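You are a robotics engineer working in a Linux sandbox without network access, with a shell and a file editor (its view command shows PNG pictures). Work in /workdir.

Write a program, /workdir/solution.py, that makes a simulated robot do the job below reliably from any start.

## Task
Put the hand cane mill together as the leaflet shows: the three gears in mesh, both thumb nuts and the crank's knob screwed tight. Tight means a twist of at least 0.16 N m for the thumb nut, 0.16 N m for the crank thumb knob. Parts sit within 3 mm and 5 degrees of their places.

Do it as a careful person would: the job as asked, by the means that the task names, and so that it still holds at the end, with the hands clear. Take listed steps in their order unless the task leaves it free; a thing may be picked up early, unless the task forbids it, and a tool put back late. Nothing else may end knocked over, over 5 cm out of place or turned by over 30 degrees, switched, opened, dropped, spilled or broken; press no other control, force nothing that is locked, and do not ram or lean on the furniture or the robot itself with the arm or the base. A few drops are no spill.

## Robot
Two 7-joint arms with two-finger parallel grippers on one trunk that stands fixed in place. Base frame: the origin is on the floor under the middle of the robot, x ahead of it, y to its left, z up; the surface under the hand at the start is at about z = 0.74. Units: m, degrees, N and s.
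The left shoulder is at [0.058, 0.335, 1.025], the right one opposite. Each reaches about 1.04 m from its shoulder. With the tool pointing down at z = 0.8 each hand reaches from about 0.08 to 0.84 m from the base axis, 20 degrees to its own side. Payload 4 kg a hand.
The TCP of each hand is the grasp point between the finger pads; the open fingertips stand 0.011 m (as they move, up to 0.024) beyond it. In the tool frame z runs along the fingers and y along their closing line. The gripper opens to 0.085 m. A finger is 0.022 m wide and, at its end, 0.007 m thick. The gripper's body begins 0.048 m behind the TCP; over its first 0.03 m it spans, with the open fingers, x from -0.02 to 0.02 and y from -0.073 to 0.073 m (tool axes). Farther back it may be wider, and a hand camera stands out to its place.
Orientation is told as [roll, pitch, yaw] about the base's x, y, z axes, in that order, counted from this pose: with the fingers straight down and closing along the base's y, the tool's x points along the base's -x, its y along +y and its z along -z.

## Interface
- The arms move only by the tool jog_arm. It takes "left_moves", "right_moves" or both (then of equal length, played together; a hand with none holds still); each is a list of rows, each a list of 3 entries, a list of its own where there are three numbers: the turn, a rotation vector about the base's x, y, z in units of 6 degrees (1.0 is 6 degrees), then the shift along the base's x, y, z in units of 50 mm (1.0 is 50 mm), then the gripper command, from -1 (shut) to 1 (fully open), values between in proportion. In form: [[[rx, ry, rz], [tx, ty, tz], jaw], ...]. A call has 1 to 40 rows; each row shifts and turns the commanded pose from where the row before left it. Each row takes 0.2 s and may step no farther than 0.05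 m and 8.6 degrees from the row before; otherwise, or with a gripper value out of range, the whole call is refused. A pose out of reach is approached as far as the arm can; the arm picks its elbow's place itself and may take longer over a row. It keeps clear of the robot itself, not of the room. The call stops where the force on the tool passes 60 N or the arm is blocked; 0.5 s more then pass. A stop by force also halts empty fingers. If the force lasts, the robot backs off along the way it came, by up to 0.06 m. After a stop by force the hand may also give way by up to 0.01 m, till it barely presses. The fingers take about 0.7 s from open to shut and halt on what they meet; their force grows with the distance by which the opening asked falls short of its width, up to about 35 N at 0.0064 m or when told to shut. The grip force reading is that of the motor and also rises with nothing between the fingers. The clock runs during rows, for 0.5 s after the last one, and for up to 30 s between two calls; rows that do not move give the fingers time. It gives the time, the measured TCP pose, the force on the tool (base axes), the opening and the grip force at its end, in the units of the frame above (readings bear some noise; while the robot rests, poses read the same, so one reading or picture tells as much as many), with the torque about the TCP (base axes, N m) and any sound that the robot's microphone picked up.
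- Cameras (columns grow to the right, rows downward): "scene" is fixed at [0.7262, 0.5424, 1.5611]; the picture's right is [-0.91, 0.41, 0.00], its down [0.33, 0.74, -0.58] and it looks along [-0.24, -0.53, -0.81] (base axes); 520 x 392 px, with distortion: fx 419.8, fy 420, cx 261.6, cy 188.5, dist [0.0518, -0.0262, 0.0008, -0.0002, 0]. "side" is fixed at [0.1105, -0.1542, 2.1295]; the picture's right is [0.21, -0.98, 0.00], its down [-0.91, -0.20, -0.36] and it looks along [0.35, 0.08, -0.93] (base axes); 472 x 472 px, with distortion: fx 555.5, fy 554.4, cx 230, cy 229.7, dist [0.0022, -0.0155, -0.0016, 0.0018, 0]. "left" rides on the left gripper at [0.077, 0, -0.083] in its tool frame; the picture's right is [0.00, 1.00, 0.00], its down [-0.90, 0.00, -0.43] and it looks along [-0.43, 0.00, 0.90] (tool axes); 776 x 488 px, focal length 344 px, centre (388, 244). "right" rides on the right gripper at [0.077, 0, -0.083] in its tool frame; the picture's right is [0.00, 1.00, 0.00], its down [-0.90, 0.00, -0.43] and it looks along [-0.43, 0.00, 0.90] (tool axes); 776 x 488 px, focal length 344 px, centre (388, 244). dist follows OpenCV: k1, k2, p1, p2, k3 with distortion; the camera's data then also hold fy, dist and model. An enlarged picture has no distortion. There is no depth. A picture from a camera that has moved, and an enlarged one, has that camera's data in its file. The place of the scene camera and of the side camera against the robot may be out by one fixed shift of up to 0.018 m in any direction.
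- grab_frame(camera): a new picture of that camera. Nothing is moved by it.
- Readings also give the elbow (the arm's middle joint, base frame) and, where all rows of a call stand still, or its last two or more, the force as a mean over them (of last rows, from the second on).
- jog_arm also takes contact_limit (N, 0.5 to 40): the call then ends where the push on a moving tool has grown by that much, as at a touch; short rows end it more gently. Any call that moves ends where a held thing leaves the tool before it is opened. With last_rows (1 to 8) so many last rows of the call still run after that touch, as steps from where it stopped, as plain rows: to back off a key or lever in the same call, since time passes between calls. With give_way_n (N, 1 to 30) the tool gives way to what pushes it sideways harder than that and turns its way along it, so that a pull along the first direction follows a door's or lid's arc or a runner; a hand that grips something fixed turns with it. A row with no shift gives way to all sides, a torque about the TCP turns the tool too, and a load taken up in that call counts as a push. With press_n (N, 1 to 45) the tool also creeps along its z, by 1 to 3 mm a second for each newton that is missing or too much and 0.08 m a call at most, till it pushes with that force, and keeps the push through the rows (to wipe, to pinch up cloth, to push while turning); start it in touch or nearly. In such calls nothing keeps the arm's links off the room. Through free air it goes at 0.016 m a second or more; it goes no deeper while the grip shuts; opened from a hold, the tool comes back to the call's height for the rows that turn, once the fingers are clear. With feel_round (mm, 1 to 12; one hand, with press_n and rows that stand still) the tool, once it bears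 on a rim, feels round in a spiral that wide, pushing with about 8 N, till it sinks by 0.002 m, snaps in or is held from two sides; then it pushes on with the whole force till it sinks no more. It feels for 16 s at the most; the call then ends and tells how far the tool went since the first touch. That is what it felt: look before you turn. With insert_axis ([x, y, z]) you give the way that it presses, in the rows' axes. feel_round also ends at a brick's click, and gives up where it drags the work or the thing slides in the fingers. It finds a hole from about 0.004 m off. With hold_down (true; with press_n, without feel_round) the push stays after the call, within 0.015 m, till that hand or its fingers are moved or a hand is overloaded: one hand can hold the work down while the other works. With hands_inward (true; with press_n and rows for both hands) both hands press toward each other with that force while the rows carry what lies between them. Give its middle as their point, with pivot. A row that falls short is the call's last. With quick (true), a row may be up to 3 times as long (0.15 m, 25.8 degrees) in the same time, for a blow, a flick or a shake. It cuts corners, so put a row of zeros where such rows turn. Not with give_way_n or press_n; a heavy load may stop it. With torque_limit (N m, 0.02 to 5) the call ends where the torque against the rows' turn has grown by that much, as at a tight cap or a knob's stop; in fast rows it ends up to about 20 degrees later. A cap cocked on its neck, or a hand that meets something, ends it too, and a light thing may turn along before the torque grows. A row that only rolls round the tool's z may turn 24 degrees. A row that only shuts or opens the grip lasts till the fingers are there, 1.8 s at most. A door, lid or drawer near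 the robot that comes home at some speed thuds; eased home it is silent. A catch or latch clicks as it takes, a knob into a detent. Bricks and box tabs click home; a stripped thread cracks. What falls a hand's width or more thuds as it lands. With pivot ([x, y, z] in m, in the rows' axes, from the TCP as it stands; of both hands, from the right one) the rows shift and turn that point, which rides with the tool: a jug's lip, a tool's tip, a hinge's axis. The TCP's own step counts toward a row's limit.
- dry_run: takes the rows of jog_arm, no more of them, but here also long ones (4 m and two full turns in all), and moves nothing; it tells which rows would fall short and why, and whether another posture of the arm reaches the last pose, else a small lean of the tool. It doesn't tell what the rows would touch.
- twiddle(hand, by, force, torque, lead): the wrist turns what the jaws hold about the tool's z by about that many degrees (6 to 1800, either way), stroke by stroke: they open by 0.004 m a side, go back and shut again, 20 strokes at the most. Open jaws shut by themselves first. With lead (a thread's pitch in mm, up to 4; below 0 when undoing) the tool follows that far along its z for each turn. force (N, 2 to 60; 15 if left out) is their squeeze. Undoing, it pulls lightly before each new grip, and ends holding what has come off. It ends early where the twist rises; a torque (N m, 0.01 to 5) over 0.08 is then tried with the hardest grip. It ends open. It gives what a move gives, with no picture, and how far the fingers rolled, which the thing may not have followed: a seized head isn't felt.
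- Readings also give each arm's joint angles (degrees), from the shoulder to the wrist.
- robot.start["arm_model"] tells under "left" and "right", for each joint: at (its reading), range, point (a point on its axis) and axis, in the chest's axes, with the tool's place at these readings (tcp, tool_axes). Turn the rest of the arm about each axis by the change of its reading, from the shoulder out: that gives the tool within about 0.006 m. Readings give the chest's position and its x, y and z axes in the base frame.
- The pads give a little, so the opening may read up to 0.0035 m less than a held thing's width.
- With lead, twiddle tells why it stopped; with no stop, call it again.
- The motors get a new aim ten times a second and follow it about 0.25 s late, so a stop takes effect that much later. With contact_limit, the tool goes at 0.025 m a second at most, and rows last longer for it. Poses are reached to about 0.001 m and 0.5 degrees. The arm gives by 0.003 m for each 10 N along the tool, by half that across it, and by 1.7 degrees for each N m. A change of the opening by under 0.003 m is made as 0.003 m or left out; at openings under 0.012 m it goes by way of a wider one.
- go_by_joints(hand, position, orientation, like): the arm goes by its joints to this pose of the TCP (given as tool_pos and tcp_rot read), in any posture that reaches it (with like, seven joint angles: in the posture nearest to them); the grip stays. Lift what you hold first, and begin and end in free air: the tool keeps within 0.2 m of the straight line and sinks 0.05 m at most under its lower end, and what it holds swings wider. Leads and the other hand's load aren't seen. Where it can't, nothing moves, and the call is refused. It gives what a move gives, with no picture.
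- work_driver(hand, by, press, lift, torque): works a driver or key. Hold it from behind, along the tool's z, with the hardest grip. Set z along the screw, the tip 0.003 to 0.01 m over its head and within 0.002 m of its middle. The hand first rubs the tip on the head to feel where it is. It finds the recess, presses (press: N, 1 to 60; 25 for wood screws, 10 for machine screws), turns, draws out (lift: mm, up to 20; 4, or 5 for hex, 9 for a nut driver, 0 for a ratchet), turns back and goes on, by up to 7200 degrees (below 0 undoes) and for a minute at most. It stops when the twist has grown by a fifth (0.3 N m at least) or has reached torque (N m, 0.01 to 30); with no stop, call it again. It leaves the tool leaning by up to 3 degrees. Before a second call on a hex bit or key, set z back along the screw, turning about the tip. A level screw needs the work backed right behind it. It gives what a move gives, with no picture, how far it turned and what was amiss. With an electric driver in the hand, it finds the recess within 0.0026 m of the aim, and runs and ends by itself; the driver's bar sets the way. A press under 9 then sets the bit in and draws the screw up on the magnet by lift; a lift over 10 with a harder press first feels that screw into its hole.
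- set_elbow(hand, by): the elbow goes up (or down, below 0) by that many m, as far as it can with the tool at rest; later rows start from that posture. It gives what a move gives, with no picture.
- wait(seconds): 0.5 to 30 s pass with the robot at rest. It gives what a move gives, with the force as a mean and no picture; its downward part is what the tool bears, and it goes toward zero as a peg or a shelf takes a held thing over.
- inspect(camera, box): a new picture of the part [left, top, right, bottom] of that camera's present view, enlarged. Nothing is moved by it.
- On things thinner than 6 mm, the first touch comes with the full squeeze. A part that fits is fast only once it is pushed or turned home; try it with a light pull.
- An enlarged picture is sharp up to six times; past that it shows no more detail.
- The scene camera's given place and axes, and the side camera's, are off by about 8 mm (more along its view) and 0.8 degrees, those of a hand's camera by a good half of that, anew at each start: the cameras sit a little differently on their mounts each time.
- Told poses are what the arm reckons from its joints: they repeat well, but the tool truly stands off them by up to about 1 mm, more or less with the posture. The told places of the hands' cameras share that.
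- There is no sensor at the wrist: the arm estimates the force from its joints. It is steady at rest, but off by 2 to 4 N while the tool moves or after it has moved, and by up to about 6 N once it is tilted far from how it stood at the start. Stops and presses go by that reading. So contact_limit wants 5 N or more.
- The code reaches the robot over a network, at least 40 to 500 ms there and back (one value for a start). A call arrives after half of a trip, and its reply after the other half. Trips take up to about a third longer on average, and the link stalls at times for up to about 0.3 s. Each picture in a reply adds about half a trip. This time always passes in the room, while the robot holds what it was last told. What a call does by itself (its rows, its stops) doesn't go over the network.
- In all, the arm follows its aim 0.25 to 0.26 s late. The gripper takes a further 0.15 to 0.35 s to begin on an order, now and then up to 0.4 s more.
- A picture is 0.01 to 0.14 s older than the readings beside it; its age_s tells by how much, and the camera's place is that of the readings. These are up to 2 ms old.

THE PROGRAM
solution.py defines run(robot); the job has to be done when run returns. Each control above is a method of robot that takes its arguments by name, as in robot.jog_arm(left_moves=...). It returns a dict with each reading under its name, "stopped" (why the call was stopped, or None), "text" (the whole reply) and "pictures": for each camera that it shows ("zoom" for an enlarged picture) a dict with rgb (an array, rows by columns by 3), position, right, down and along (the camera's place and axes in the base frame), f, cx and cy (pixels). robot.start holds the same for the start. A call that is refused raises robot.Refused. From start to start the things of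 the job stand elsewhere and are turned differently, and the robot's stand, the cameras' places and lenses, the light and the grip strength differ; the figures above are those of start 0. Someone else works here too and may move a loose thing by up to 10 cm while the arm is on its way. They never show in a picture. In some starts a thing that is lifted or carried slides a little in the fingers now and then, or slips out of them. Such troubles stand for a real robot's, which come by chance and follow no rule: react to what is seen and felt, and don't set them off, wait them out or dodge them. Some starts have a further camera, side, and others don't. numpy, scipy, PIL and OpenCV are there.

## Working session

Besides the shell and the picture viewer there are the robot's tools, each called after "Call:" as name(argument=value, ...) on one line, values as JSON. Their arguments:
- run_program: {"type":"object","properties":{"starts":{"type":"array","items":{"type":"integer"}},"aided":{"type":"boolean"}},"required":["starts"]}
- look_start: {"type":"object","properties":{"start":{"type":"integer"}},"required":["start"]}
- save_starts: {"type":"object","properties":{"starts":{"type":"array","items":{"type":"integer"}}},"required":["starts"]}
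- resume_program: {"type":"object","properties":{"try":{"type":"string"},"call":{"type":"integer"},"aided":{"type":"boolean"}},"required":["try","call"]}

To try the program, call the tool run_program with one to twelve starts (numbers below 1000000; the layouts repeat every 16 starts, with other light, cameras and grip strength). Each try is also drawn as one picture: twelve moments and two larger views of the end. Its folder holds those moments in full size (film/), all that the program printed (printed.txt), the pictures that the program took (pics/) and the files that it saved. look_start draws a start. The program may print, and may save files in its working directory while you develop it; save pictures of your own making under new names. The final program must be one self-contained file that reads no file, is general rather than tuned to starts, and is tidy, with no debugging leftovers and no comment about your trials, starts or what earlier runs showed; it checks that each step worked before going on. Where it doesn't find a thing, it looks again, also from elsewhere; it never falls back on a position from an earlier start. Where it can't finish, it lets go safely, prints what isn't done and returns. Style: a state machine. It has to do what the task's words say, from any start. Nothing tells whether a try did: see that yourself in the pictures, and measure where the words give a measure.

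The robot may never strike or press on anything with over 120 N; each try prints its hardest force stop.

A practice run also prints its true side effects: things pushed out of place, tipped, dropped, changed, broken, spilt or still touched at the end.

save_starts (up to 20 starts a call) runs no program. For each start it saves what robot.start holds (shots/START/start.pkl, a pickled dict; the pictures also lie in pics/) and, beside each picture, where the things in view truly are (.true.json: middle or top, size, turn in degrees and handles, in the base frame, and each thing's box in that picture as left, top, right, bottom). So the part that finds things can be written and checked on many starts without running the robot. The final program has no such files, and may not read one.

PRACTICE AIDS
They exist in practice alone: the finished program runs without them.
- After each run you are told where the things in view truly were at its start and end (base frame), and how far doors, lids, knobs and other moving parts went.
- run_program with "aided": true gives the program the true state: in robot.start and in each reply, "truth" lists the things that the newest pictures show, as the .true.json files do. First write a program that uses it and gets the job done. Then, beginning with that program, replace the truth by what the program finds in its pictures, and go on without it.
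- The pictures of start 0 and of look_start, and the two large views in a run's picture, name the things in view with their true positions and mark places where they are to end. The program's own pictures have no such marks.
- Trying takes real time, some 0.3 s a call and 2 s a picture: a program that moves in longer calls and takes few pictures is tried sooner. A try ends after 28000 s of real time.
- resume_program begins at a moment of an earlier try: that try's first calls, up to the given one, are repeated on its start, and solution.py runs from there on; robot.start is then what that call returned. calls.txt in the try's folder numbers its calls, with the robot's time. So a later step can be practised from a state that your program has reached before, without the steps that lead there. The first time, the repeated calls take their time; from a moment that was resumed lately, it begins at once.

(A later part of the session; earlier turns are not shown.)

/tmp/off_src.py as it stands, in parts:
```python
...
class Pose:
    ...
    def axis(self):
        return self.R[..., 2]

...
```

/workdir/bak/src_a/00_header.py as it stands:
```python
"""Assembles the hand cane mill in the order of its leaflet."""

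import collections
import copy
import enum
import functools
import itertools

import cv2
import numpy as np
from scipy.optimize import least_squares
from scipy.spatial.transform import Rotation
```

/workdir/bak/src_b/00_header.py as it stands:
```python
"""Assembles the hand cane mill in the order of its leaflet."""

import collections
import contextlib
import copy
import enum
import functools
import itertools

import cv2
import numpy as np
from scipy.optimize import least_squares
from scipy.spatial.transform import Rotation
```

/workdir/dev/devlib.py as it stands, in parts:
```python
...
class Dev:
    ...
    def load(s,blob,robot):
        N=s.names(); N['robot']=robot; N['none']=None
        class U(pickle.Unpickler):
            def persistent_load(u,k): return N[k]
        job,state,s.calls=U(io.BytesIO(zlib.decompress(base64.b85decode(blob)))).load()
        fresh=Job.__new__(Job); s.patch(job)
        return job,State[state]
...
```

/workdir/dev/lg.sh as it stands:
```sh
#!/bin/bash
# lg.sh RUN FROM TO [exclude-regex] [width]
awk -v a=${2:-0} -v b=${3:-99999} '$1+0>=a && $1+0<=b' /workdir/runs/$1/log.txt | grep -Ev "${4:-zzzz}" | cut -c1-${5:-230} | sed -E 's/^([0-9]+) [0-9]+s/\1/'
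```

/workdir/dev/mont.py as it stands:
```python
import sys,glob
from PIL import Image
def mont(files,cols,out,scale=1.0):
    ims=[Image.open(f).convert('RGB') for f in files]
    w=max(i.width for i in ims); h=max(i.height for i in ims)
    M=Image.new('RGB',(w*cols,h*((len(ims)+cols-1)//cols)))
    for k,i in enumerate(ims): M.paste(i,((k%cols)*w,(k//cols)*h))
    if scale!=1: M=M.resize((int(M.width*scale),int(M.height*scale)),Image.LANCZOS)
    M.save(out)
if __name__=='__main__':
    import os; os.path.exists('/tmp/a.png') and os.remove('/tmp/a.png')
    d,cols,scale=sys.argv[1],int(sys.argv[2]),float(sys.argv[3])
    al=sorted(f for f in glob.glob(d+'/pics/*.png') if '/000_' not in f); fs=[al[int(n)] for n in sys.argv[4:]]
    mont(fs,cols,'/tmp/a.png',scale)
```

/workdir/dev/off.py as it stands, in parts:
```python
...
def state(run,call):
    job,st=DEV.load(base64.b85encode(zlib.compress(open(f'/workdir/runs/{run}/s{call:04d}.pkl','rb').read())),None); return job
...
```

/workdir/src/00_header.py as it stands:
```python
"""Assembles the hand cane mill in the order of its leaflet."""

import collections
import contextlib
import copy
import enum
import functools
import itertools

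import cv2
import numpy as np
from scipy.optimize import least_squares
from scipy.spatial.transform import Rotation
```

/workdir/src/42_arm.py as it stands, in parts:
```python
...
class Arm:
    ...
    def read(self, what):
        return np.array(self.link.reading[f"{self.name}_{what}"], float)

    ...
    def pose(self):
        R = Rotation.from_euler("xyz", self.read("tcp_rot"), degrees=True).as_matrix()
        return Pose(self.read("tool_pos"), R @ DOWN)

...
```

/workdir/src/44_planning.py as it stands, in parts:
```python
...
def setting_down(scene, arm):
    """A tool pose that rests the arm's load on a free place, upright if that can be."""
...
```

Call:
run_program(starts=[48,49,50,62], aided=true)

```text
start 48: the program ran to its end; ended at 2357 s after 1037 calls; force stops 0; side effects: none; picture: runs/017_start48/film.png
truly, at the start (base frame, m): bronze bush middle [0.491, 0.281, 0.75], turned 171.0 degrees; long roller middle [0.831, 0.286, 0.807], turned 102.0 degrees; brass gear middle [0.446, -0.266, 0.751], turned 167.0 degrees; bronze bush middle [0.536, 0.225, 0.758], turned 165.0 degrees; short roller middle [0.722, 0.149, 0.803], turned -92.0 degrees; brass gear middle [0.413, -0.378, 0.751], turned -175.0 degrees; bronze bush middle [0.589, 0.093, 0.758], turned 178.0 degrees; short roller middle [0.73, 0.084, 0.803], turned -178.0 degrees; brass gear middle [0.563, -0.481, 0.759], turned -90.0 degrees; cane guide middle [0.668, 0.07, 0.779], turned -90.0 degrees; mill bridge middle [0.768, -0.395, 0.761], turned -90.0 degrees; spacer sleeve middle [0.779, 0.166, 0.783], turned -54.0 degrees; spacer sleeve middle [0.651, 0.131, 0.783], turned -176.0 degrees; mill crank middle [0.663, -0.349, 0.776], turned -90.0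 degrees; thumb nut middle [0.526, 0.102, 0.755], turned 97.0 degrees; thumb nut middle [0.551, -0.291, 0.755], turned 53.0 degrees
truly, at the end (base frame, m): bronze bush middle [0.696, -0.13, 0.768], turned 128.0 degrees; long roller middle [0.696, -0.13, 0.829], turned 85.0 degrees; brass gear middle [0.661, -0.099, 0.863], turned 124.0 degrees; bronze bush middle [0.661, -0.099, 0.768], turned 155.0 degrees; short roller middle [0.661, -0.16, 0.817], turned -163.0 degrees; brass gear middle [0.661, -0.16, 0.863], turned -163.0 degrees; bronze bush middle [0.661, -0.16, 0.768], turned -153.0 degrees; short roller middle [0.661, -0.098, 0.817], turned -147.0 degrees; brass gear middle [0.696, -0.13, 0.863], turned -100.0 degrees; cane guide middle [0.709, -0.08, 0.801], turned -40.0 degrees; mill bridge middle [0.679, -0.13, 0.845], turned -90.0 degrees; spacer sleeve middle [0.679, -0.048, 0.805], turned -68.0 degrees; spacer sleeve middle [0.679, -0.212, 0.805], turned -177.0 degrees; mill crank middle [0.696, -0.134, 0.902], turned -89.0 degrees; thumb nut middle [0.678, -0.212, 0.857], turned -66.0 degrees; thumb nut middle [0.678, -0.048, 0.857], turned -56.0 degrees
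carry: the right arm was stopped: stopped in row 36 (right hand): the held thing left the tool; the commanded pose is now the measured one
check: the cane guide is not in its place
take: the bronze bush is not between the fingers
examine: the bronze bush is not where it was
insert: the long roller won't go down
take: the left arm was stopped: stopped in row 6 (left hand): the held thing left the tool; the commanded pose is now the measured one
carry: the brass gear has shifted in the fingers
insert: the mill crank won't go down
insert: the mill crank won't go down
insert: the mill crank won't go down
insert: the mill crank won't go down
set_down: there is no place for the mill crank
insert: the mill crank won't go down
insert: the mill crank won't go down
insert: the mill crank won't go down
set_down: there is no place for the mill crank

start 49: the program ran to its end; ended at 745 s after 338 calls; force stops 0; side effects: none; picture: runs/017_start49/film.png
truly, at the start (base frame, m): bronze bush middle [0.626, 0.191, 0.758], turned 8.0 degrees; long roller middle [0.888, 0.269, 0.807], turned 136.0 degrees; brass gear middle [0.433, -0.316, 0.751], turned 162.0 degrees; bronze bush middle [0.542, 0.147, 0.75], turned -164.0 degrees; short roller middle [0.722, 0.138, 0.803], turned -106.0 degrees; brass gear middle [0.605, -0.369, 0.759], turned 55.0 degrees; bronze bush middle [0.521, -0.091, 0.75], turned -15.0 degrees; short roller middle [0.84, 0.012, 0.803], turned 94.0 degrees; brass gear middle [0.676, -0.516, 0.759], turned 7.0 degrees; cane guide middle [0.718, 0.07, 0.779], turned -90.0 degrees; mill bridge middle [0.818, -0.395, 0.761], turned -90.0 degrees; spacer sleeve middle [0.738, 0.262, 0.783], turned -73.0 degrees; spacer sleeve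 middle [0.696, 0.248, 0.783], turned -4.0 degrees; mill crank middle [0.707, -0.329, 0.776], turned -77.0 degrees; thumb nut middle [0.445, -0.24, 0.747], turned 63.0 degrees; thumb nut middle [0.547, 0.001, 0.749], turned -172.0 degrees
truly, at the end (base frame, m): bronze bush middle [0.71, -0.098, 0.77], turned -13.0 degrees; long roller middle [0.888, 0.269, 0.807], turned 136.0 degrees; brass gear middle [0.433, -0.316, 0.751], turned 162.0 degrees; bronze bush middle [0.711, -0.16, 0.769], turned 178.0 degrees; short roller middle [0.722, 0.138, 0.803], turned -106.0 degrees; brass gear middle [0.605, -0.369, 0.759], turned 55.0 degrees; bronze bush middle [0.459, -0.13, 0.75], turned -25.0 degrees; short roller middle [0.84, 0.012, 0.803], turned 94.0 degrees; brass gear middle [0.677, -0.516, 0.759], turned 7.0 degrees; cane guide middle [0.76, -0.08, 0.801], turned -41.0 degrees; mill bridge middle [0.818, -0.395, 0.761], turned -90.0 degrees; spacer sleeve middle [0.738, 0.262, 0.783], turned -73.0 degrees; spacer sleeve middle [0.696, 0.248, 0.783], turned -4.0 degrees; mill crank middle [0.707, -0.329, 0.776], turned -77.0 degrees; thumb nut middle [0.445, -0.24, 0.747], turned 63.0 degrees; thumb nut middle [0.547, 0.001, 0.749], turned -172.0 degrees
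pass: the bronze bush doesn't show where it was
pass: the bronze bush is not between the fingers
pass: the bronze bush doesn't show where it was
pass: the bronze bush doesn't show where it was
pass: the bronze bush doesn't show where it was
pass: the bronze bush doesn't show where it was
pass: the bronze bush doesn't show where it was
pass: the bronze bush doesn't show where it was
not done: the bronze bush is not fitted
not done: the short roller is not fitted
not done: the short roller is not fitted
not done: the long roller is not fitted
not done: the spacer sleeve is not fitted
not done: the spacer sleeve is not fitted
not done: the mill bridge is not fitted
not done: the thumb nut is not fitted
not done: the thumb nut is not fitted
not done: the brass gear is not fitted
not done: the brass gear is not fitted
not done: the brass gear is not fitted
not done: the mill crank is not fitted
not done: the crank thumb knob is not fitted

start 50: the program ran to its end; ended at 1662 s after 700 calls; force stops 0; side effects: none; picture: runs/017_start50/film.png
truly, at the start (base frame, m): bronze bush middle [0.442, 0.18, 0.75], turned 113.0 degrees; long roller middle [0.601, 0.083, 0.77], turned 99.0 degrees; brass gear middle [0.388, -0.333, 0.751], turned 14.0 degrees; bronze bush middle [0.357, 0.081, 0.75], turned 107.0 degrees; short roller middle [0.674, 0.198, 0.803], turned -90.0 degrees; brass gear middle [0.489, -0.451, 0.759], turned 162.0 degrees; bronze bush middle [0.488, 0.006, 0.758], turned -136.0 degrees; short roller middle [0.745, -0.234, 0.803], turned -138.0 degrees; brass gear middle [0.545, -0.546, 0.759], turned -95.0 degrees; cane guide middle [0.618, 0.02, 0.779], turned -90.0 degrees; mill bridge middle [0.718, -0.445, 0.761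], turned -90.0 degrees; spacer sleeve middle [0.58, 0.207, 0.783], turned 155.0 degrees; spacer sleeve middle [0.628, 0.209, 0.783], turned -71.0 degrees; mill crank middle [0.613, -0.399, 0.776], turned -90.0 degrees; thumb nut middle [0.441, -0.111, 0.747], turned -96.0 degrees; thumb nut middle [0.438, -0.187, 0.747], turned -140.0 degrees
truly, at the end (base frame, m): bronze bush middle [0.647, -0.179, 0.768], turned 89.0 degrees; long roller middle [0.647, -0.18, 0.829], turned -96.0 degrees; brass gear middle [0.611, -0.211, 0.863], turned 9.0 degrees; bronze bush middle [0.611, -0.148, 0.768], turned 77.0 degrees; short roller middle [0.611, -0.211, 0.817], turned -87.0 degrees; brass gear middle [0.612, -0.148, 0.863], turned 115.0 degrees; bronze bush middle [0.611, -0.211, 0.768], turned -130.0 degrees; short roller middle [0.611, -0.149, 0.817], turned -152.0 degrees; brass gear middle [0.647, -0.18, 0.863], turned -96.0 degrees; cane guide middle [0.66, -0.13, 0.801], turned 140.0 degrees; mill bridge middle [0.629, -0.18, 0.845], turned -90.0 degrees; spacer sleeve middle [0.629, -0.262, 0.805], turned 155.0 degrees; spacer sleeve middle [0.629, -0.098, 0.805], turned -91.0 degrees; mill crank middle [0.647, -0.184, 0.902], turned -90.0 degrees; thumb nut middle [0.628, -0.262, 0.857], turned 150.0 degrees; thumb nut middle [0.628, -0.098, 0.857], turned 119.0 degrees
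examine: the long roller was taken for another roller
examine: the long roller was taken for another roller

start 62: the program ran to its end; ended at 575 s after 313 calls; force stops 0; side effects: cm bush0 is still touched; picture: runs/017_start62/film.png
truly, at the start (base frame, m): bronze bush middle [0.409, 0.205, 0.75], turned 130.0 degrees; long roller middle [0.622, 0.213, 0.77], turned 68.0 degrees; brass gear middle [0.45, -0.204, 0.757], turned 162.0 degrees; bronze bush middle [0.366, 0.095, 0.75], turned 113.0 degrees; short roller middle [0.793, 0.12, 0.795], turned -118.0 degrees; brass gear middle [0.505, -0.515, 0.759], turned -94.0 degrees; bronze bush middle [0.505, 0.022, 0.758], turned -57.0 degrees; short roller middle [0.754, -0.022, 0.803], turned -177.0 degrees; brass gear middle [0.34, -0.429, 0.751], turned -103.0 degrees; cane guide middle [0.618, 0.02, 0.779], turned -90.0 degrees; mill bridge middle [0.718, -0.445, 0.761], turned -90.0 degrees; spacer sleeve middle [0.56, 0.27, 0.748], turned -84.0 degrees; spacer sleeve middle [0.656, 0.104, 0.783], turned -36.0 degrees; mill crank middle [0.613, -0.399, 0.776], turned -90.0 degrees; thumb nut middle [0.573, 0.038, 0.755], turned -150.0 degrees; thumb nut middle [0.496, -0.134, 0.755], turned -64.0 degrees
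truly, at the end (base frame, m): bronze bush middle [0.479, 0.015, 0.924], turned -174.0 degrees; long roller middle [0.622, 0.214, 0.77], turned 68.0 degrees; brass gear middle [0.45, -0.204, 0.757], turned 162.0 degrees; bronze bush middle [0.611, -0.211, 0.768], turned 112.0 degrees; short roller middle [0.793, 0.12, 0.795], turned -118.0 degrees; brass gear middle [0.505, -0.515, 0.759], turned -94.0 degrees; bronze bush middle [0.611, -0.148, 0.768], turned -73.0 degrees; short roller middle [0.754, -0.022, 0.803], turned -177.0 degrees; brass gear middle [0.34, -0.429, 0.751], turned -103.0 degrees; cane guide middle [0.66, -0.13, 0.801], turned 139.0 degrees; mill bridge middle [0.718, -0.445, 0.761], turned -90.0 degrees; spacer sleeve middle [0.56, 0.27, 0.748], turned -84.0 degrees; spacer sleeve middle [0.656, 0.104, 0.783], turned -36.0 degrees; mill crank middle [0.613, -0.399, 0.776], turned -90.0 degrees; thumb nut middle [0.573, 0.038, 0.755], turned -150.0 degrees; thumb nut middle [0.496, -0.134, 0.755], turned -64.0 degrees
pass: the bronze bush doesn't show where it was
pass: the bronze bush doesn't show where it was
pass: the bronze bush doesn't show where it was
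pass: the bronze bush doesn't show where it was
set_down: the left arm finds no way there
pass: the bronze bush doesn't show where it was
pass: the bronze bush doesn't show where it was
pass: the bronze bush doesn't show where it was
set_down: the left arm finds no way there
pass: the bronze bush doesn't show where it was
not done: the bronze bush is not fitted
not done: the short roller is not fitted
not done: the short roller is not fitted
not done: the long roller is not fitted
not done: the spacer sleeve is not fitted
not done: the spacer sleeve is not fitted
not done: the mill bridge is not fitted
not done: the thumb nut is not fitted
not done: the thumb nut is not fitted
not done: the brass gear is not fitted
not done: the brass gear is not fitted
not done: the brass gear is not fitted
not done: the mill crank is not fitted
not done: the crank thumb knob is not fitted
```

```bash
cd /workdir; dev/lg.sh 017_start49 150 260 'held same|identify|squares|search|found' 200 | head -60; ls runs/017_start49/o0[12]* | tr '\n' ' ' | sed 's#runs/017_start49/##g'
```

```text
157 examined bronze bush 0.89 [0.51 0.39 0.43] tilt 0.06
157 plan bronze bush right cost 25.37 width 28 lean 15.06 at [627.40 190.35 757.99] tilt 0.06
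157 == TAKE bronze bush cpu 82
161 refit 0.94 [-0.06 0.14 0.01] [-0.02 -0.04 4.63]
164 shut False 27.50 [34.90] [0.09 -0.26 -0.98] [-0.10 -1.30 1.90]
166 == CARRY bronze bush cpu 83
166 placing 11.61 2.50
169 == AIM bronze bush cpu 83
170 mill 0.71 [0.38 0.04 -0.23]
172 == INSERT bronze bush cpu 83
174 down True left 9.90 xy [0.85 0.35] force [0.40 0.20 2.90]
175    text jog_arm right joints allow a turn about the tool's z of: [220.0, -200.0]
176 down False left 3.87 xy [2.91 1.98] force [-5.10 -2.00 20.20]
176 == RELEASE bronze bush cpu 83
178 == PRESS bronze bush cpu 83
181 press touch [-0.05 -0.41 7.58] [-1.10 -0.80 4.70]
182    text jog_arm right joints allow a turn about the tool's z of: [220.0, -200.0]
182 pressed [-4.05 -2.31 -0.52] [-18.50 -7.70 27.60]
184 press touch [0.65 -0.21 0.28] [-17.80 -9.70 28.90]
186 == CHECK bronze bush cpu 83
187 sitting 0.84 220 [-0.56 0.09 1.30] yaw -15.03 higher 0.88 [0.10 0.47 3.03]
187 == CHOOSE  cpu 83
187 plan bronze bush left cost 82.14 width 28 lean 0.26 at [521.47 -92.04 749.83] tilt 179.74
187 == EXAMINE bronze bush cpu 96
198 examined bronze bush 0.86 [-0.35 1.04 -0.39] tilt 179.81
198 plan bronze bush left cost 87.92 width 28 lean 0.19 at [521.12 -91.00 749.44] tilt 179.81
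198 == TAKE bronze bush cpu 109
202 refit 0.90 [-0.45 0.00 0.10] [-0.17 -0.07 -1.29]
205 shut False 28.00 [34.70] [-0.08 0.10 -0.29] [0.80 -0.80 1.10]
207 == CARRY bronze bush cpu 109
207 placing inf 0
207 == PASS bronze bush cpu 109
207 meeting 27.86 28 [578.51 34.28 880.22] [-0.00 -1.00 -0.00] [-0.04 1.00 -0.08]
214 refit 0.20 [-1.77 -8.08 -1.23] [-0.11 0.00 0.21]
214 TROUBLE the bronze bush doesn't show where it was
214 == RECOVER bronze bush cpu 110
217 == CARRY bronze bush cpu 110
217 placing inf 0
217 == PASS bronze bush cpu 110
217 meeting 27.90 28 [578.44 34.50 880.32] [0.00 -1.00 -0.00] [-0.04 1.00 -0.08]
226 refit 0.31 [-0.95 -9.04 -2.07] [-1.00 -0.00 0.20]
229 shut False 0.00 [28.30] [-0.46 -0.45 0.26] [1.20 1.30 1.30]
229 TROUBLE the bronze bush is not between the fingers
229 == RECOVER bronze bush cpu 111
234 == CARRY bronze bush cpu 111
234 placing inf 0
234 == PASS bronze bush cpu 111
234 meeting 28.28 28 [578.35 34.54 880.10] [0.00 -1.00 -0.00] [0.00 1.00 -0.09]
243 refit 0.16 [-6.40 -4.56 -1.00] [0.15 0.01 2.34]
243 TROUBLE the bronze bush doesn't show where it was
243 == RECOVER bronze bush cpu 112
246 == CARRY bronze bush cpu 112
246 placing inf 0
246 == PASS bronze bush cpu 112
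246 meeting 28.30 28 [578.41 34.57 880.16] [0.00 -1.00 -0.00] [0.01 1.00 -0.09]
255 refit 0.15 [-6.69 -6.46 -1.56] [-0.73 -0.02 2.06]
255 TROUBLE the bronze bush doesn't show where it was
255 == RECOVER bronze bush cpu 112
258 == SET_DOWN bronze bush cpu 112
o0100_hold.jpg o0107_check.jpg o0118_exam0.jpg o0118_exam1.jpg o0122_take.jpg o0127_hold.jpg o0130_hold.jpg o0131_mill.jpg o0133_hold.jpg o0148_check.jpg o0157_exam0.jpg o0157_exam1.jpg o0161_take.jpg o0166_hold.jpg o0169_hold.jpg o0170_mill.jpg o0172_hold.jpg o0187_check.jpg o0198_exam0.jpg o0198_exam1.jpg o0202_take.jpg o0207_hold.jpg o0210_hold.jpg o0214_take.jpg o0222_hold.jpg o0226_take.jpg o0239_hold.jpg o0243_take.jpg o0251_hold.jpg o0255_take.jpg o0274_exam0.jpg o0274_exam1.jpg o0278_take.jpg o0283_hold.jpg o0286_hold.jpg o0290_take.jpg o0298_hold.jpg 
```

```bash
cd /workdir/dev; python3 ov.py 017_start49 3 0.62 o0172_hold o0187_check o0207_hold o0210_hold o0214_take o0226_take 2>&1 | tail -1; cat ov.py; ../dev/lg.sh 017_start49 205 226 'zzz' 220 | grep held
```

```text
ValueError: max() iterable argument is empty
import sys,glob,os
from mont import mont
# usage: ov.py run cols scale pattern...
run,cols,scale=sys.argv[1],int(sys.argv[2]),float(sys.argv[3]); fs=[]
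for p in sys.argv[4:]:
    r=run
    if ':' in p: r,p=p.split(':')
    fs+=sorted(glob.glob(f'/workdir/runs/{r}/o*{p}*.jpg'))
os.path.exists('/tmp/a.png') and os.remove('/tmp/a.png')
print(len(fs)); mont(fs,cols,'/tmp/a.png',scale)
207    held same 0.75 256 [-0.42 -0.07 -0.48] [-0.13 -0.13 -0.01] moved 0.75 255 [-0.29 -0.08 -0.63] [-0.17 -0.19 -2.89]
210    held same 0.74 256 [-0.11 0.05 -0.23] [0.05 0.00 -0.00] moved 0.74 256 [-0.12 0.05 -0.22] [0.06 0.01 -0.16]
222    held same 0.75 256 [-0.04 0.01 -0.03] [-0.05 -0.01 -0.01] moved 0.75 256 [-0.03 0.01 -0.04] [-0.07 -0.02 0.16]
```

View /tmp/a.png

```text
The path /tmp/a.png does not exist. Please provide a valid path.
```

```bash
cd /workdir/dev; python3 ov.py 017_start49 3 0.62 0172_hold 0187_check 0207_hold 0210_hold 0214_take 0226_take 2>&1 | tail -1
```

```text
6
```

View /tmp/a.png

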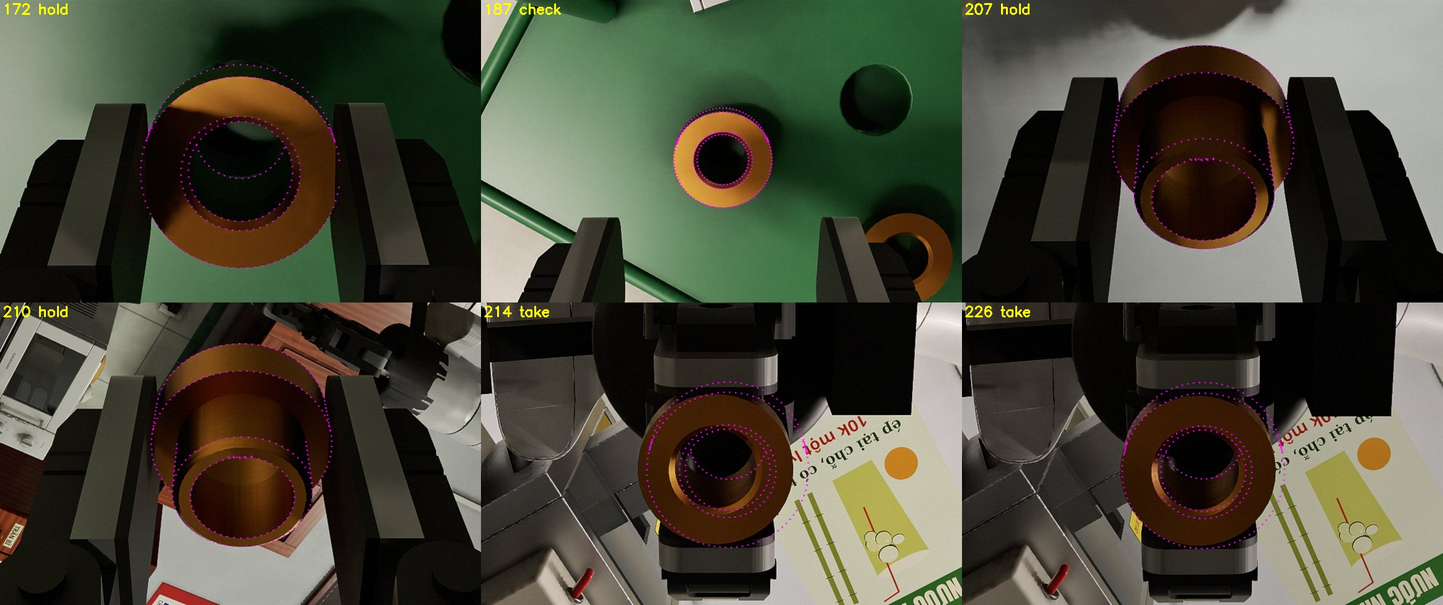

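```bash
cd /workdir; grep -n "TROUBLE" runs/017_start48/log.txt | cut -c1-70 | tr '\n' ';' | sed -E 's/[0-9]+:([0-9]+) [0-9]+s TROUBLE/\1/g'; echo; awk '/== TAKE mill crank/{f=1} f' runs/017_start48/log.txt | grep -Ev 'held same|==|text' | sed -E 's/^([0-9]+) [0-9]+s/\1/' | cut -c1-150 | head -32;  grep -E 'press' runs/017_start48/log.txt runs/017_start50/log.txt -h | grep -v == | sed -E 's/^([0-9]+) [0-9]+s/\1/'
```

```text
99 the right arm was stopped: stopped in row 36 (right;111 the cane guide is not in its place;190 the bronze bush is not between the fingers;203 the bronze bush is not where it was;417 the long roller won't go down;490 the left arm was stopped: stopped in row 6 (left ;664 the brass gear has shifted in the fingers;790 the mill crank won't go down;817 the mill crank won't go down;844 the mill crank won't go down;869 the mill crank won't go down;872 there is no place for the mill crank;897 the mill crank won't go down;922 the mill crank won't go down;948 the mill crank won't go down;951 there is no place for the mill crank;
763 refit 0.73 [0.61 -0.62 -0.26] [0.01 -0.14 0.09]
766 shut False 24.00 [40.50] [-0.29 0.03 -0.28] [0.50 -0.60 1.90]
768 placing 4.43 2.00
772 mill 0.51 [0.87 -0.36 -0.01]
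773 square 0.00 0 53.96 [0.00 0.00 0.00] keying -36.12
777 down True left 9.38 xy [0.13 0.53] force [2.00 0.50 -0.10]
780 down True left 9.28 xy [0.29 0.41] force [0.80 0.40 1.40]
783 down True left 9.58 xy [0.49 0.49] force [0.80 2.20 -0.10]
786 down True left 9.58 xy [0.57 0.62] force [0.40 0.50 -1.00]
788 down True left 9.50 xy [-1.25 -0.58] force [1.20 0.00 0.20]
790 down True left 9.20 xy [0.29 0.14] force [-0.20 -0.10 2.90]
790 TROUBLE the mill crank won't go down
793 placing 5.53 2.00
797 mill 0.48 [0.74 -0.42 -0.20]
798 square 0.00 0 53.96 [0.00 0.00 0.00] keying -36.12
804 down True left 9.28 xy [0.04 0.52] force [0.40 -1.40 -0.90]
807 down True left 9.38 xy [0.83 0.87] force [0.70 -1.50 -0.70]
810 down True left 10.08 xy [1.06 0.50] force [0.20 0.10 1.00]
813 down True left 10.28 xy [1.24 0.73] force [0.70 -0.20 1.50]
815 down True left 10.81 xy [-3.65 -0.95] force [1.40 1.20 -0.50]
817 down False left 9.02 xy [-1.73 0.74] force [3.70 -1.60 15.00]
817 TROUBLE the mill crank won't go down
820 placing 6.89 2.00
824 mill 0.37 [0.58 -0.41 -0.21]
825 square 0.00 0 53.96 [0.00 0.00 0.00] keying -36.12
831 down True left 9.28 xy [0.86 0.53] force [-0.40 -0.50 1.10]
834 down True left 9.38 xy [0.93 0.42] force [-0.60 -0.40 0.00]
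837 down True left 10.08 xy [1.59 0.63] force [-0.80 -0.30 -1.00]
840 down True left 10.18 xy [1.69 0.51] force [-1.30 0.40 -0.30]
842 down True left 9.18 xy [0.13 0.05] force [1.20 1.30 -0.90]
844 down True left 9.18 xy [1.06 0.84] force [0.00 -0.60 0.90]
844 TROUBLE the mill crank won't go down
252 press touch [-0.20 0.08 -0.64] [-1.40 1.50 6.70]
286 press touch [0.66 -0.20 -0.93] [-0.50 0.70 5.20]
320 press touch [0.30 -0.11 -0.58] [-1.40 1.00 4.80]
143 press touch [0.34 -0.04 0.13] [-0.10 -1.50 6.60]
181 press touch [-0.01 -0.27 2.04] [0.70 -0.40 2.30]
182 pressed [0.19 -0.27 0.14] [-9.10 -4.90 29.60]
184 press touch [0.19 -0.27 0.14] [-9.70 -5.70 29.90]
220 press touch [-0.03 0.14 2.85] [0.70 -0.30 2.30]
221 pressed [-0.13 0.14 -0.05] [-10.00 -4.40 30.80]
223 press touch [0.17 -0.06 -0.05] [-10.20 -4.80 30.20]
```

```bash
cd /workdir; X='held same|==|text|identify|squares|placing|mill 0'; dev/lg.sh 017_start48 96 135 "$X" 150 | head -14; echo; dev/lg.sh 017_start48 183 215 "$X" 150|head -12; echo; dev/lg.sh 017_start48 405 426 "$X" 120; echo; dev/lg.sh 017_start48 484 506 "$X" 130|head -12; echo;  dev/lg.sh 017_start48 660 665 "==" 200; echo; dev/lg.sh 017_start62 235 260 'held same' 260 | grep -E -B3 -A2 'no way' | head -12
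```

```text
99    stopped jog_arm stopped in row 36 (right hand): the held thing left the tool; the commanded pose is now the measured one
99    SOUND heard thud
99 TROUBLE the right arm was stopped: stopped in row 36 (right hand): the held thing left the tool; the commanded pose is now the measured one
104 sitting 0.16 152 [-0.54 -0.13 -0.01] yaw -34.13 higher 0.16 [-0.55 -0.11 2.98]
111 sitting 0.03 711 [-0.51 0.21 -0.49] yaw -42.39 higher 0.04 [0.30 0.06 11.92]
111 TROUBLE the cane guide is not in its place
125   search cane guide False [np.float64(0.6), np.float64(0.56), np.float64(0.45), np.float64(0.08), np.float64(0.07), np.float64(0.0), np.float
125 found cane guide 0.60 [690.37 -112.03 778.66] tilt 96.26
125 plan cane guide right cost 75.40 width 32 lean 6.32 at [690.37 -112.03 778.66] tilt 96.26
134 examined cane guide 0.65 [-0.12 0.27 0.02] tilt 98.07
134 plan cane guide right cost 76.36 width 32 lean 8.29 at [690.25 -111.76 778.68] tilt 98.07

183 examined bronze bush 0.90 [-0.04 0.01 -0.05] tilt 0.07
183 plan bronze bush right cost 6.19 width 28 lean 0.07 at [588.63 93.20 758.02] tilt 0.07
187 refit 0.92 [0.11 -0.21 0.05] [0.04 -0.07 2.20]
190 shut False 0.00 [32.30] [0.11 0.21 0.23] [-1.00 0.10 1.40]
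190 TROUBLE the bronze bush is not between the fingers
194 plan bronze bush right cost 6.52 width 28 lean 0.14 at [588.73 92.98 758.07] tilt 0.14
203 examined bronze bush 0.00 [-0.07 -2.21 -0.44] tilt 0.00
203 TROUBLE the bronze bush is not where it was

413 down True left 3.89 xy [0.67 -0.56] force [0.10 0.10 -1.80]
415 down False left 3.97 xy [2.49 -0.35] force [-2.80 0.90 9.00]
417 down False left 3.82 xy [2.63 0.37] force [-2.40 -1.30 10.50]
417 TROUBLE the long roller won't go down

486 refit 0.87 [-0.07 -0.12 -0.03] [0.10 0.08 2.28]
489 shut False 17.60 [40.70] [-0.71 -0.41 -0.05] [-0.50 0.70 0.10]
490    stopped jog_arm stopped in row 6 (left hand): the held thing left the tool; the commanded pose is now the measured one
490 TROUBLE the left arm was stopped: stopped in row 6 (left hand): the held thing left the tool; the commanded pose is now t
506   search spacer sleeve False [np.float64(0.85), np.float64(0.47), np.float64(0.47), np.float64(0.45), np.float64(0.35), n
506 found spacer sleeve 0.85 [777.73 165.72 784.06] tilt 0.11
506 plan spacer sleeve left cost 15.56 width 18 lean 14.89 at [777.73 165.72 784.06] tilt 0.11

661    held same 0.81 406 [-0.43 0.09 0.45] [0.04 -0.15 0.19] moved 0.81 406 [-0.48 0.09 0.52] [0.05 -0.17 0.19]
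661 placing 1.11 0.00
664    held same 0.15 409 [-0.21 -0.00 -0.01] [-0.09 -0.05 0.74] moved 0.81 436 [0.08 -0.00 6.59] [0.04 0.12 -3.16]
664 TROUBLE the brass gear has shifted in the fingers

254    dry left hand would fall short: row 15, 16, 17, 18, 19, 20, 21, 22 (row 15: joint 1 at its end (1 is at the shoulder); short by 0.016 m and 6.0 degrees; another posture of the arm reaches the last pose)
255    dry left hand would fall short: row 15, 16, 17, 18, 19, 20, 21, 22, 26 (row 15: joint 1 at its end (1 is at the shoulder); short by 0.014 m and 6.0 degrees; another posture of the arm reaches the last pose)
256    dry left hand would fall short: row 15, 16, 17, 18, 19, 20, 21, 22, 26 (row 15: joint 1 at its end (1 is at the shoulder); short by 0.015 m and 7.0 degrees; another posture of the arm reaches the last pose)
256 TROUBLE the left arm finds no way there
256 == RECOVER bronze bush cpu 132
259 == CARRY bronze bush cpu 132
```

```bash
cd /workdir/dev; cat > t35.py <<'E'
from off import *
import pickle
S=pickle.load(open('/workdir/shots/0/start.pkl','rb')); m=S['arm_model']['left']; print({k:np.round(m[k],2).tolist() for k in ('at','range','axis')})
for run in ('017_start62','017_start49'):
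  seen=set()
  for f in sorted(glob.glob(f'/workdir/runs/{run}/s0*.pkl')):
    c=int(f[-8:-4]); job=state(run,c)
    for a in job.arms:
        j=a.read('joint angles'); key=(a.name,tuple((j/25).round()))
        if key in seen or c<165 or c>275: continue
        seen.add(key); print(c,a.name[0],j.round(),'p',(a.pose.p*1000).round(),'ax',a.pose.axis.round(2),'elb',(a.read('elbow')*1000).round())
job=state('017_start62',253); t=setting_down(job.scene,job.arm).tool; print(t.p,t.axis,t.R[:,0],job.arm.pose.R[:,0])
E
python3 t35.py
```

```text
{'at': [-22.92, 32.56, -65.49, 77.9, 29.35, 87.52, 140.0], 'range': [[-175.0, 175.0], [-126.0, 126.0], [-175.0, 175.0], [2.0, 145.0], [-175.0, 175.0], [-117.0, 117.0], [-175.0, 175.0]], 'axis': [[0.0, 0.0, -1.0], [-0.39, 0.92, 0.0], [0.5, 0.21, 0.84], [0.54, 0.68, -0.49], [0.77, -0.64, -0.04], [0.64, 0.77, 0.0], [0.0, -0.0, -1.0]]}
167 l [126. -10. 148.  98.   5.  73.   0.] p [ 401.  470. 1041.] ax [ 0. -0. -1.] elb [ 115.  375. 1440.]
167 r [ -4.  58. -46.  74.  42.  66. -15.] p [ 610. -149.  816.] ax [-0.  0. -1.] elb [ 413. -359. 1252.]
196 l [175. -48. 114. 108.  58.  77. -52.] p [417. 156. 866.] ax [ 0.08  0.29 -0.95] elb [ 368.  342. 1312.]
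196 r [-59.  13. -44.  97.  10.  74.  -8.] p [ 400. -470. 1040.] ax [ 0. -0. -1.] elb [ 102. -412. 1435.]
205 l [163. -61. 111. 106.  56.  77. -31.] p [412. 202. 804.] ax [-0.19  0.18 -0.97] elb [ 412.  425. 1236.]
212 l [133. -98.  87. 114.  50.  31. -12.] p [478.  40. 929.] ax [ 0.   -0.97 -0.26] elb [355. 626. 971.]
212 r [-34.  86. -51.  86. -37.  69. -11.] p [503. -88. 909.] ax [-0.22  0.97  0.13] elb [ 404. -571. 1059.]
251 l [134. -98.  85. 114.  50.  32. -13.] p [478.  40. 942.] ax [ 0.   -0.97 -0.26] elb [356. 625. 974.]
166 l [-18.   9.   5.  98.  -1.  73.   4.] p [ 400.  470. 1040.] ax [-0.  0. -1.] elb [ 121.  355. 1440.]
166 r [ 34.  68. -30.  40.  31.  61.  -9.] p [624. 187. 815.] ax [ 0.19  0.18 -0.96] elb [ 387. -119. 1185.]
169 r [  4.  54. -32.  64.  29.  54.  -6.] p [ 706. -102.  868.] ax [ 0.23  0.13 -0.97] elb [ 398. -316. 1276.]
198 l [52. 57. -7. 50. 24. 77.  1.] p [ 505. -138.  866.] ax [ 0.22  0.21 -0.95] elb [ 282.   55. 1254.]
198 r [-42.  10. -24.  97.   4.  73.  -2.] p [ 400. -469. 1040.] ax [ 0. -0. -1.] elb [ 110. -383. 1439.]
207 l [ 37.  57. -12.  63.  12.  61.  -1.] p [521. -91. 795.] ax [ 0.01 -0.   -1.  ] elb [ 344.  122. 1256.]
214 l [-33.  91. -61.  85. -34.  47.  12.] p [579.  40. 880.] ax [ 0.   -1.    0.01] elb [ 407.  569. 1023.]
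214 r [-23.  72. -30.  84. -59.  70. -66.] p [582. -81. 889.] ax [-0.04  1.   -0.08] elb [ 425. -492. 1159.]
229 r [-17.  74. -33.  84. -63.  62. -65.] p [579. -11. 880.] ax [-0.05  0.99 -0.09] elb [ 442. -457. 1147.]
243 l [-35.  95. -67.  85. -24.  44.  35.] p [579.  40. 880.] ax [ 0.   -1.    0.01] elb [399. 578. 997.]
243 r [-27.  73. -36.  88. -57.  62. -36.] p [578. -82. 890.] ax [ 0.    1.   -0.09] elb [ 413. -520. 1154.]
265 l [ 44.  51. -11.  65.   9.  64.   5.] p [ 460. -130.  845.] ax [ 0. -0. -1.] elb [ 300.  107. 1289.]
274 l [ 15.  46. -24.  86. -18.  42.   5.] p [493. -77. 860.] ax [-0.11 -0.49 -0.86] elb [ 354.  258. 1317.]Traceback (most recent call last):
  File "/workdir/dev/t35.py", line 12, in <module>
    job=state('017_start62',253); t=setting_down(job.scene,job.arm).tool; print(t.p,t.axis,t.R[:,0],job.arm.pose.R[:,0])
  File "/workdir/dev/off.py", line 13, in state
    job,st=DEV.load(base64.b85encode(zlib.compress(open(f'/workdir/runs/{run}/s{call:04d}.pkl','rb').read())),None); return job
                                                   ~~~~^^^^^^^^^^^^^^^^^^^^^^^^^^^^^^^^^^^^^^^^^^^^^
FileNotFoundError: [Errno 2] No such file or directory: '/workdir/runs/017_start62/s0253.pkl'
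```

```bash
cd /workdir; grep -E -B4 'another roller' runs/017_start50/log.txt | grep -Ev '==|squares' | sed -E 's/^([0-9]+) [0-9]+s/\1/' | cut -c1-190; grep -E 'found.*roller' runs/017_start50/log.txt | cut -c1-100; grep -h -A3 -E 'plan long roller' runs/017_start50/log.txt | grep -E 'ident' | cut -c1-180; for r in 48 50; do echo; grep -h examined runs/017_start$r/log.txt | awk '{printf "%s:%s ", substr($5,1,4), $6~/^[0-9]/?$6:$7}'; echo; grep -h sitting runs/017_start$r/log.txt | sed -E 's/.*sitting ([0-9.]+) [0-9]+ \[.* (.*)\] yaw.*higher ([0-9.]+) \[.* (.*)\]/\1@\2(\3@\4)/' | tr '\n' ' '; done; ls -la --time-style=full-iso runs/017_start48/log.txt runs/017_start50/log.txt | cut -c30-; tail -1 runs/017_start50/log.txt
```

```text
235    identify s 0.50 330 t0 | s 0.50 330 t0 | s 0.50 330 t0 | s 0.50 322 t0 | s 0.49 317 t0 | l 0.48 334 t0 | l 0.48 329 t0
235 examined long roller 0.48 [0.52 0.27 12.69] tilt 0.20
235 TROUBLE the long roller was taken for another roller
--
277    identify l 0.73 610 t90 | l 0.73 609 t90 | l 0.72 609 t90 | s 0.69 528 t90 | s 0.69 527 t90 | l 0.40 230 t90 | l 0.40 225 t93
277 examined long roller 0.73 [-11.56 -2.18 0.43] tilt 89.95
277 TROUBLE the long roller was taken for another roller
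77 112s found short roller 0.60 [674.03 198.06 802.69] tilt 0.06
77 112s found long roller 0.58 [600.93 82.73 768.99] tilt 90.07
77 112s found short roller 0.52 [744.42 -234.04 802.17] tilt 0.21
321 506s    identify l 0.64 459 t90 | l 0.64 458 t90 | l 0.64 458 t90 | s 0.60 374 t90 | s 0.59 373 t90 | s 0.59 372 t90 | l 0.32 138 t95

guid:0.79 guid:0.65 bush:0.90 bush:0.00 bush:0.88 bush:0.86 bush:0.86 roll:0.64 roll:0.70 roll:0.63 slee:0.92 slee:0.90 slee:0.88 brid:0.75 nut:0.84 nut:0.85 gear:0.77 gear:0.72 gear:0.77 cran:0.66 thum:0.77 
0.16@-0.01(0.16@2.98) 0.03@-0.49(0.04@11.92) 0.91@0.11(0.91@0.42) 0.83@0.55(0.82@1.75) 0.83@0.21(0.84@2.37) 0.87@-0.03(0.87@2.34) 0.64@1.10(0.63@1.74) 0.64@0.08(0.64@0.59) 0.63@2.14(0.64@2.91) 0.77@-0.67(0.79@4.65) 0.80@-0.71(0.79@5.07) 0.70@-0.40(0.70@-0.29) 0.86@0.98(0.87@2.05) 0.86@0.71(0.86@2.20) 0.76@0.16(0.76@0.50) 0.69@-0.29(0.69@0.13) 0.70@0.13(0.70@0.53) 0.72@0.38(0.72@0.68) 0.81@0.51(0.79@2.24) 
guid:0.78 bush:0.85 bush:0.87 bush:0.88 roll:0.48 roll:0.70 roll:0.73 roll:0.59 roll:0.64 slee:0.76 slee:0.92 brid:0.75 nut:0.80 nut:0.67 gear:0.76 gear:0.74 gear:0.72 cran:0.58 thum:0.72 
0.74@1.15(0.74@1.80) 0.84@0.59(0.85@3.41) 0.86@-0.26(0.83@0.71) 0.85@0.12(0.85@1.27) 0.65@0.63(0.65@0.90) 0.60@0.36(0.60@0.88) 0.56@0.95(0.56@1.90) 0.80@-0.40(0.80@2.35) 0.81@0.23(0.83@4.60) 0.59@-0.64(0.57@-0.32) 0.84@0.56(0.84@1.79) 0.84@0.39(0.86@1.65) 0.75@-0.38(0.74@-0.04) 0.70@-0.54(0.70@-0.13) 0.71@-0.28(0.70@0.13) 0.73@-0.17(0.74@0.14) 0.75@-0.85(0.75@0.84) 8 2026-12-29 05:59:00.647899380 +0000 runs/017_start48/log.txt
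6 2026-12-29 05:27:51.173364379 +0000 runs/017_start50/log.txt
696 1650s == FINISH crank thumb knob cpu 180
```

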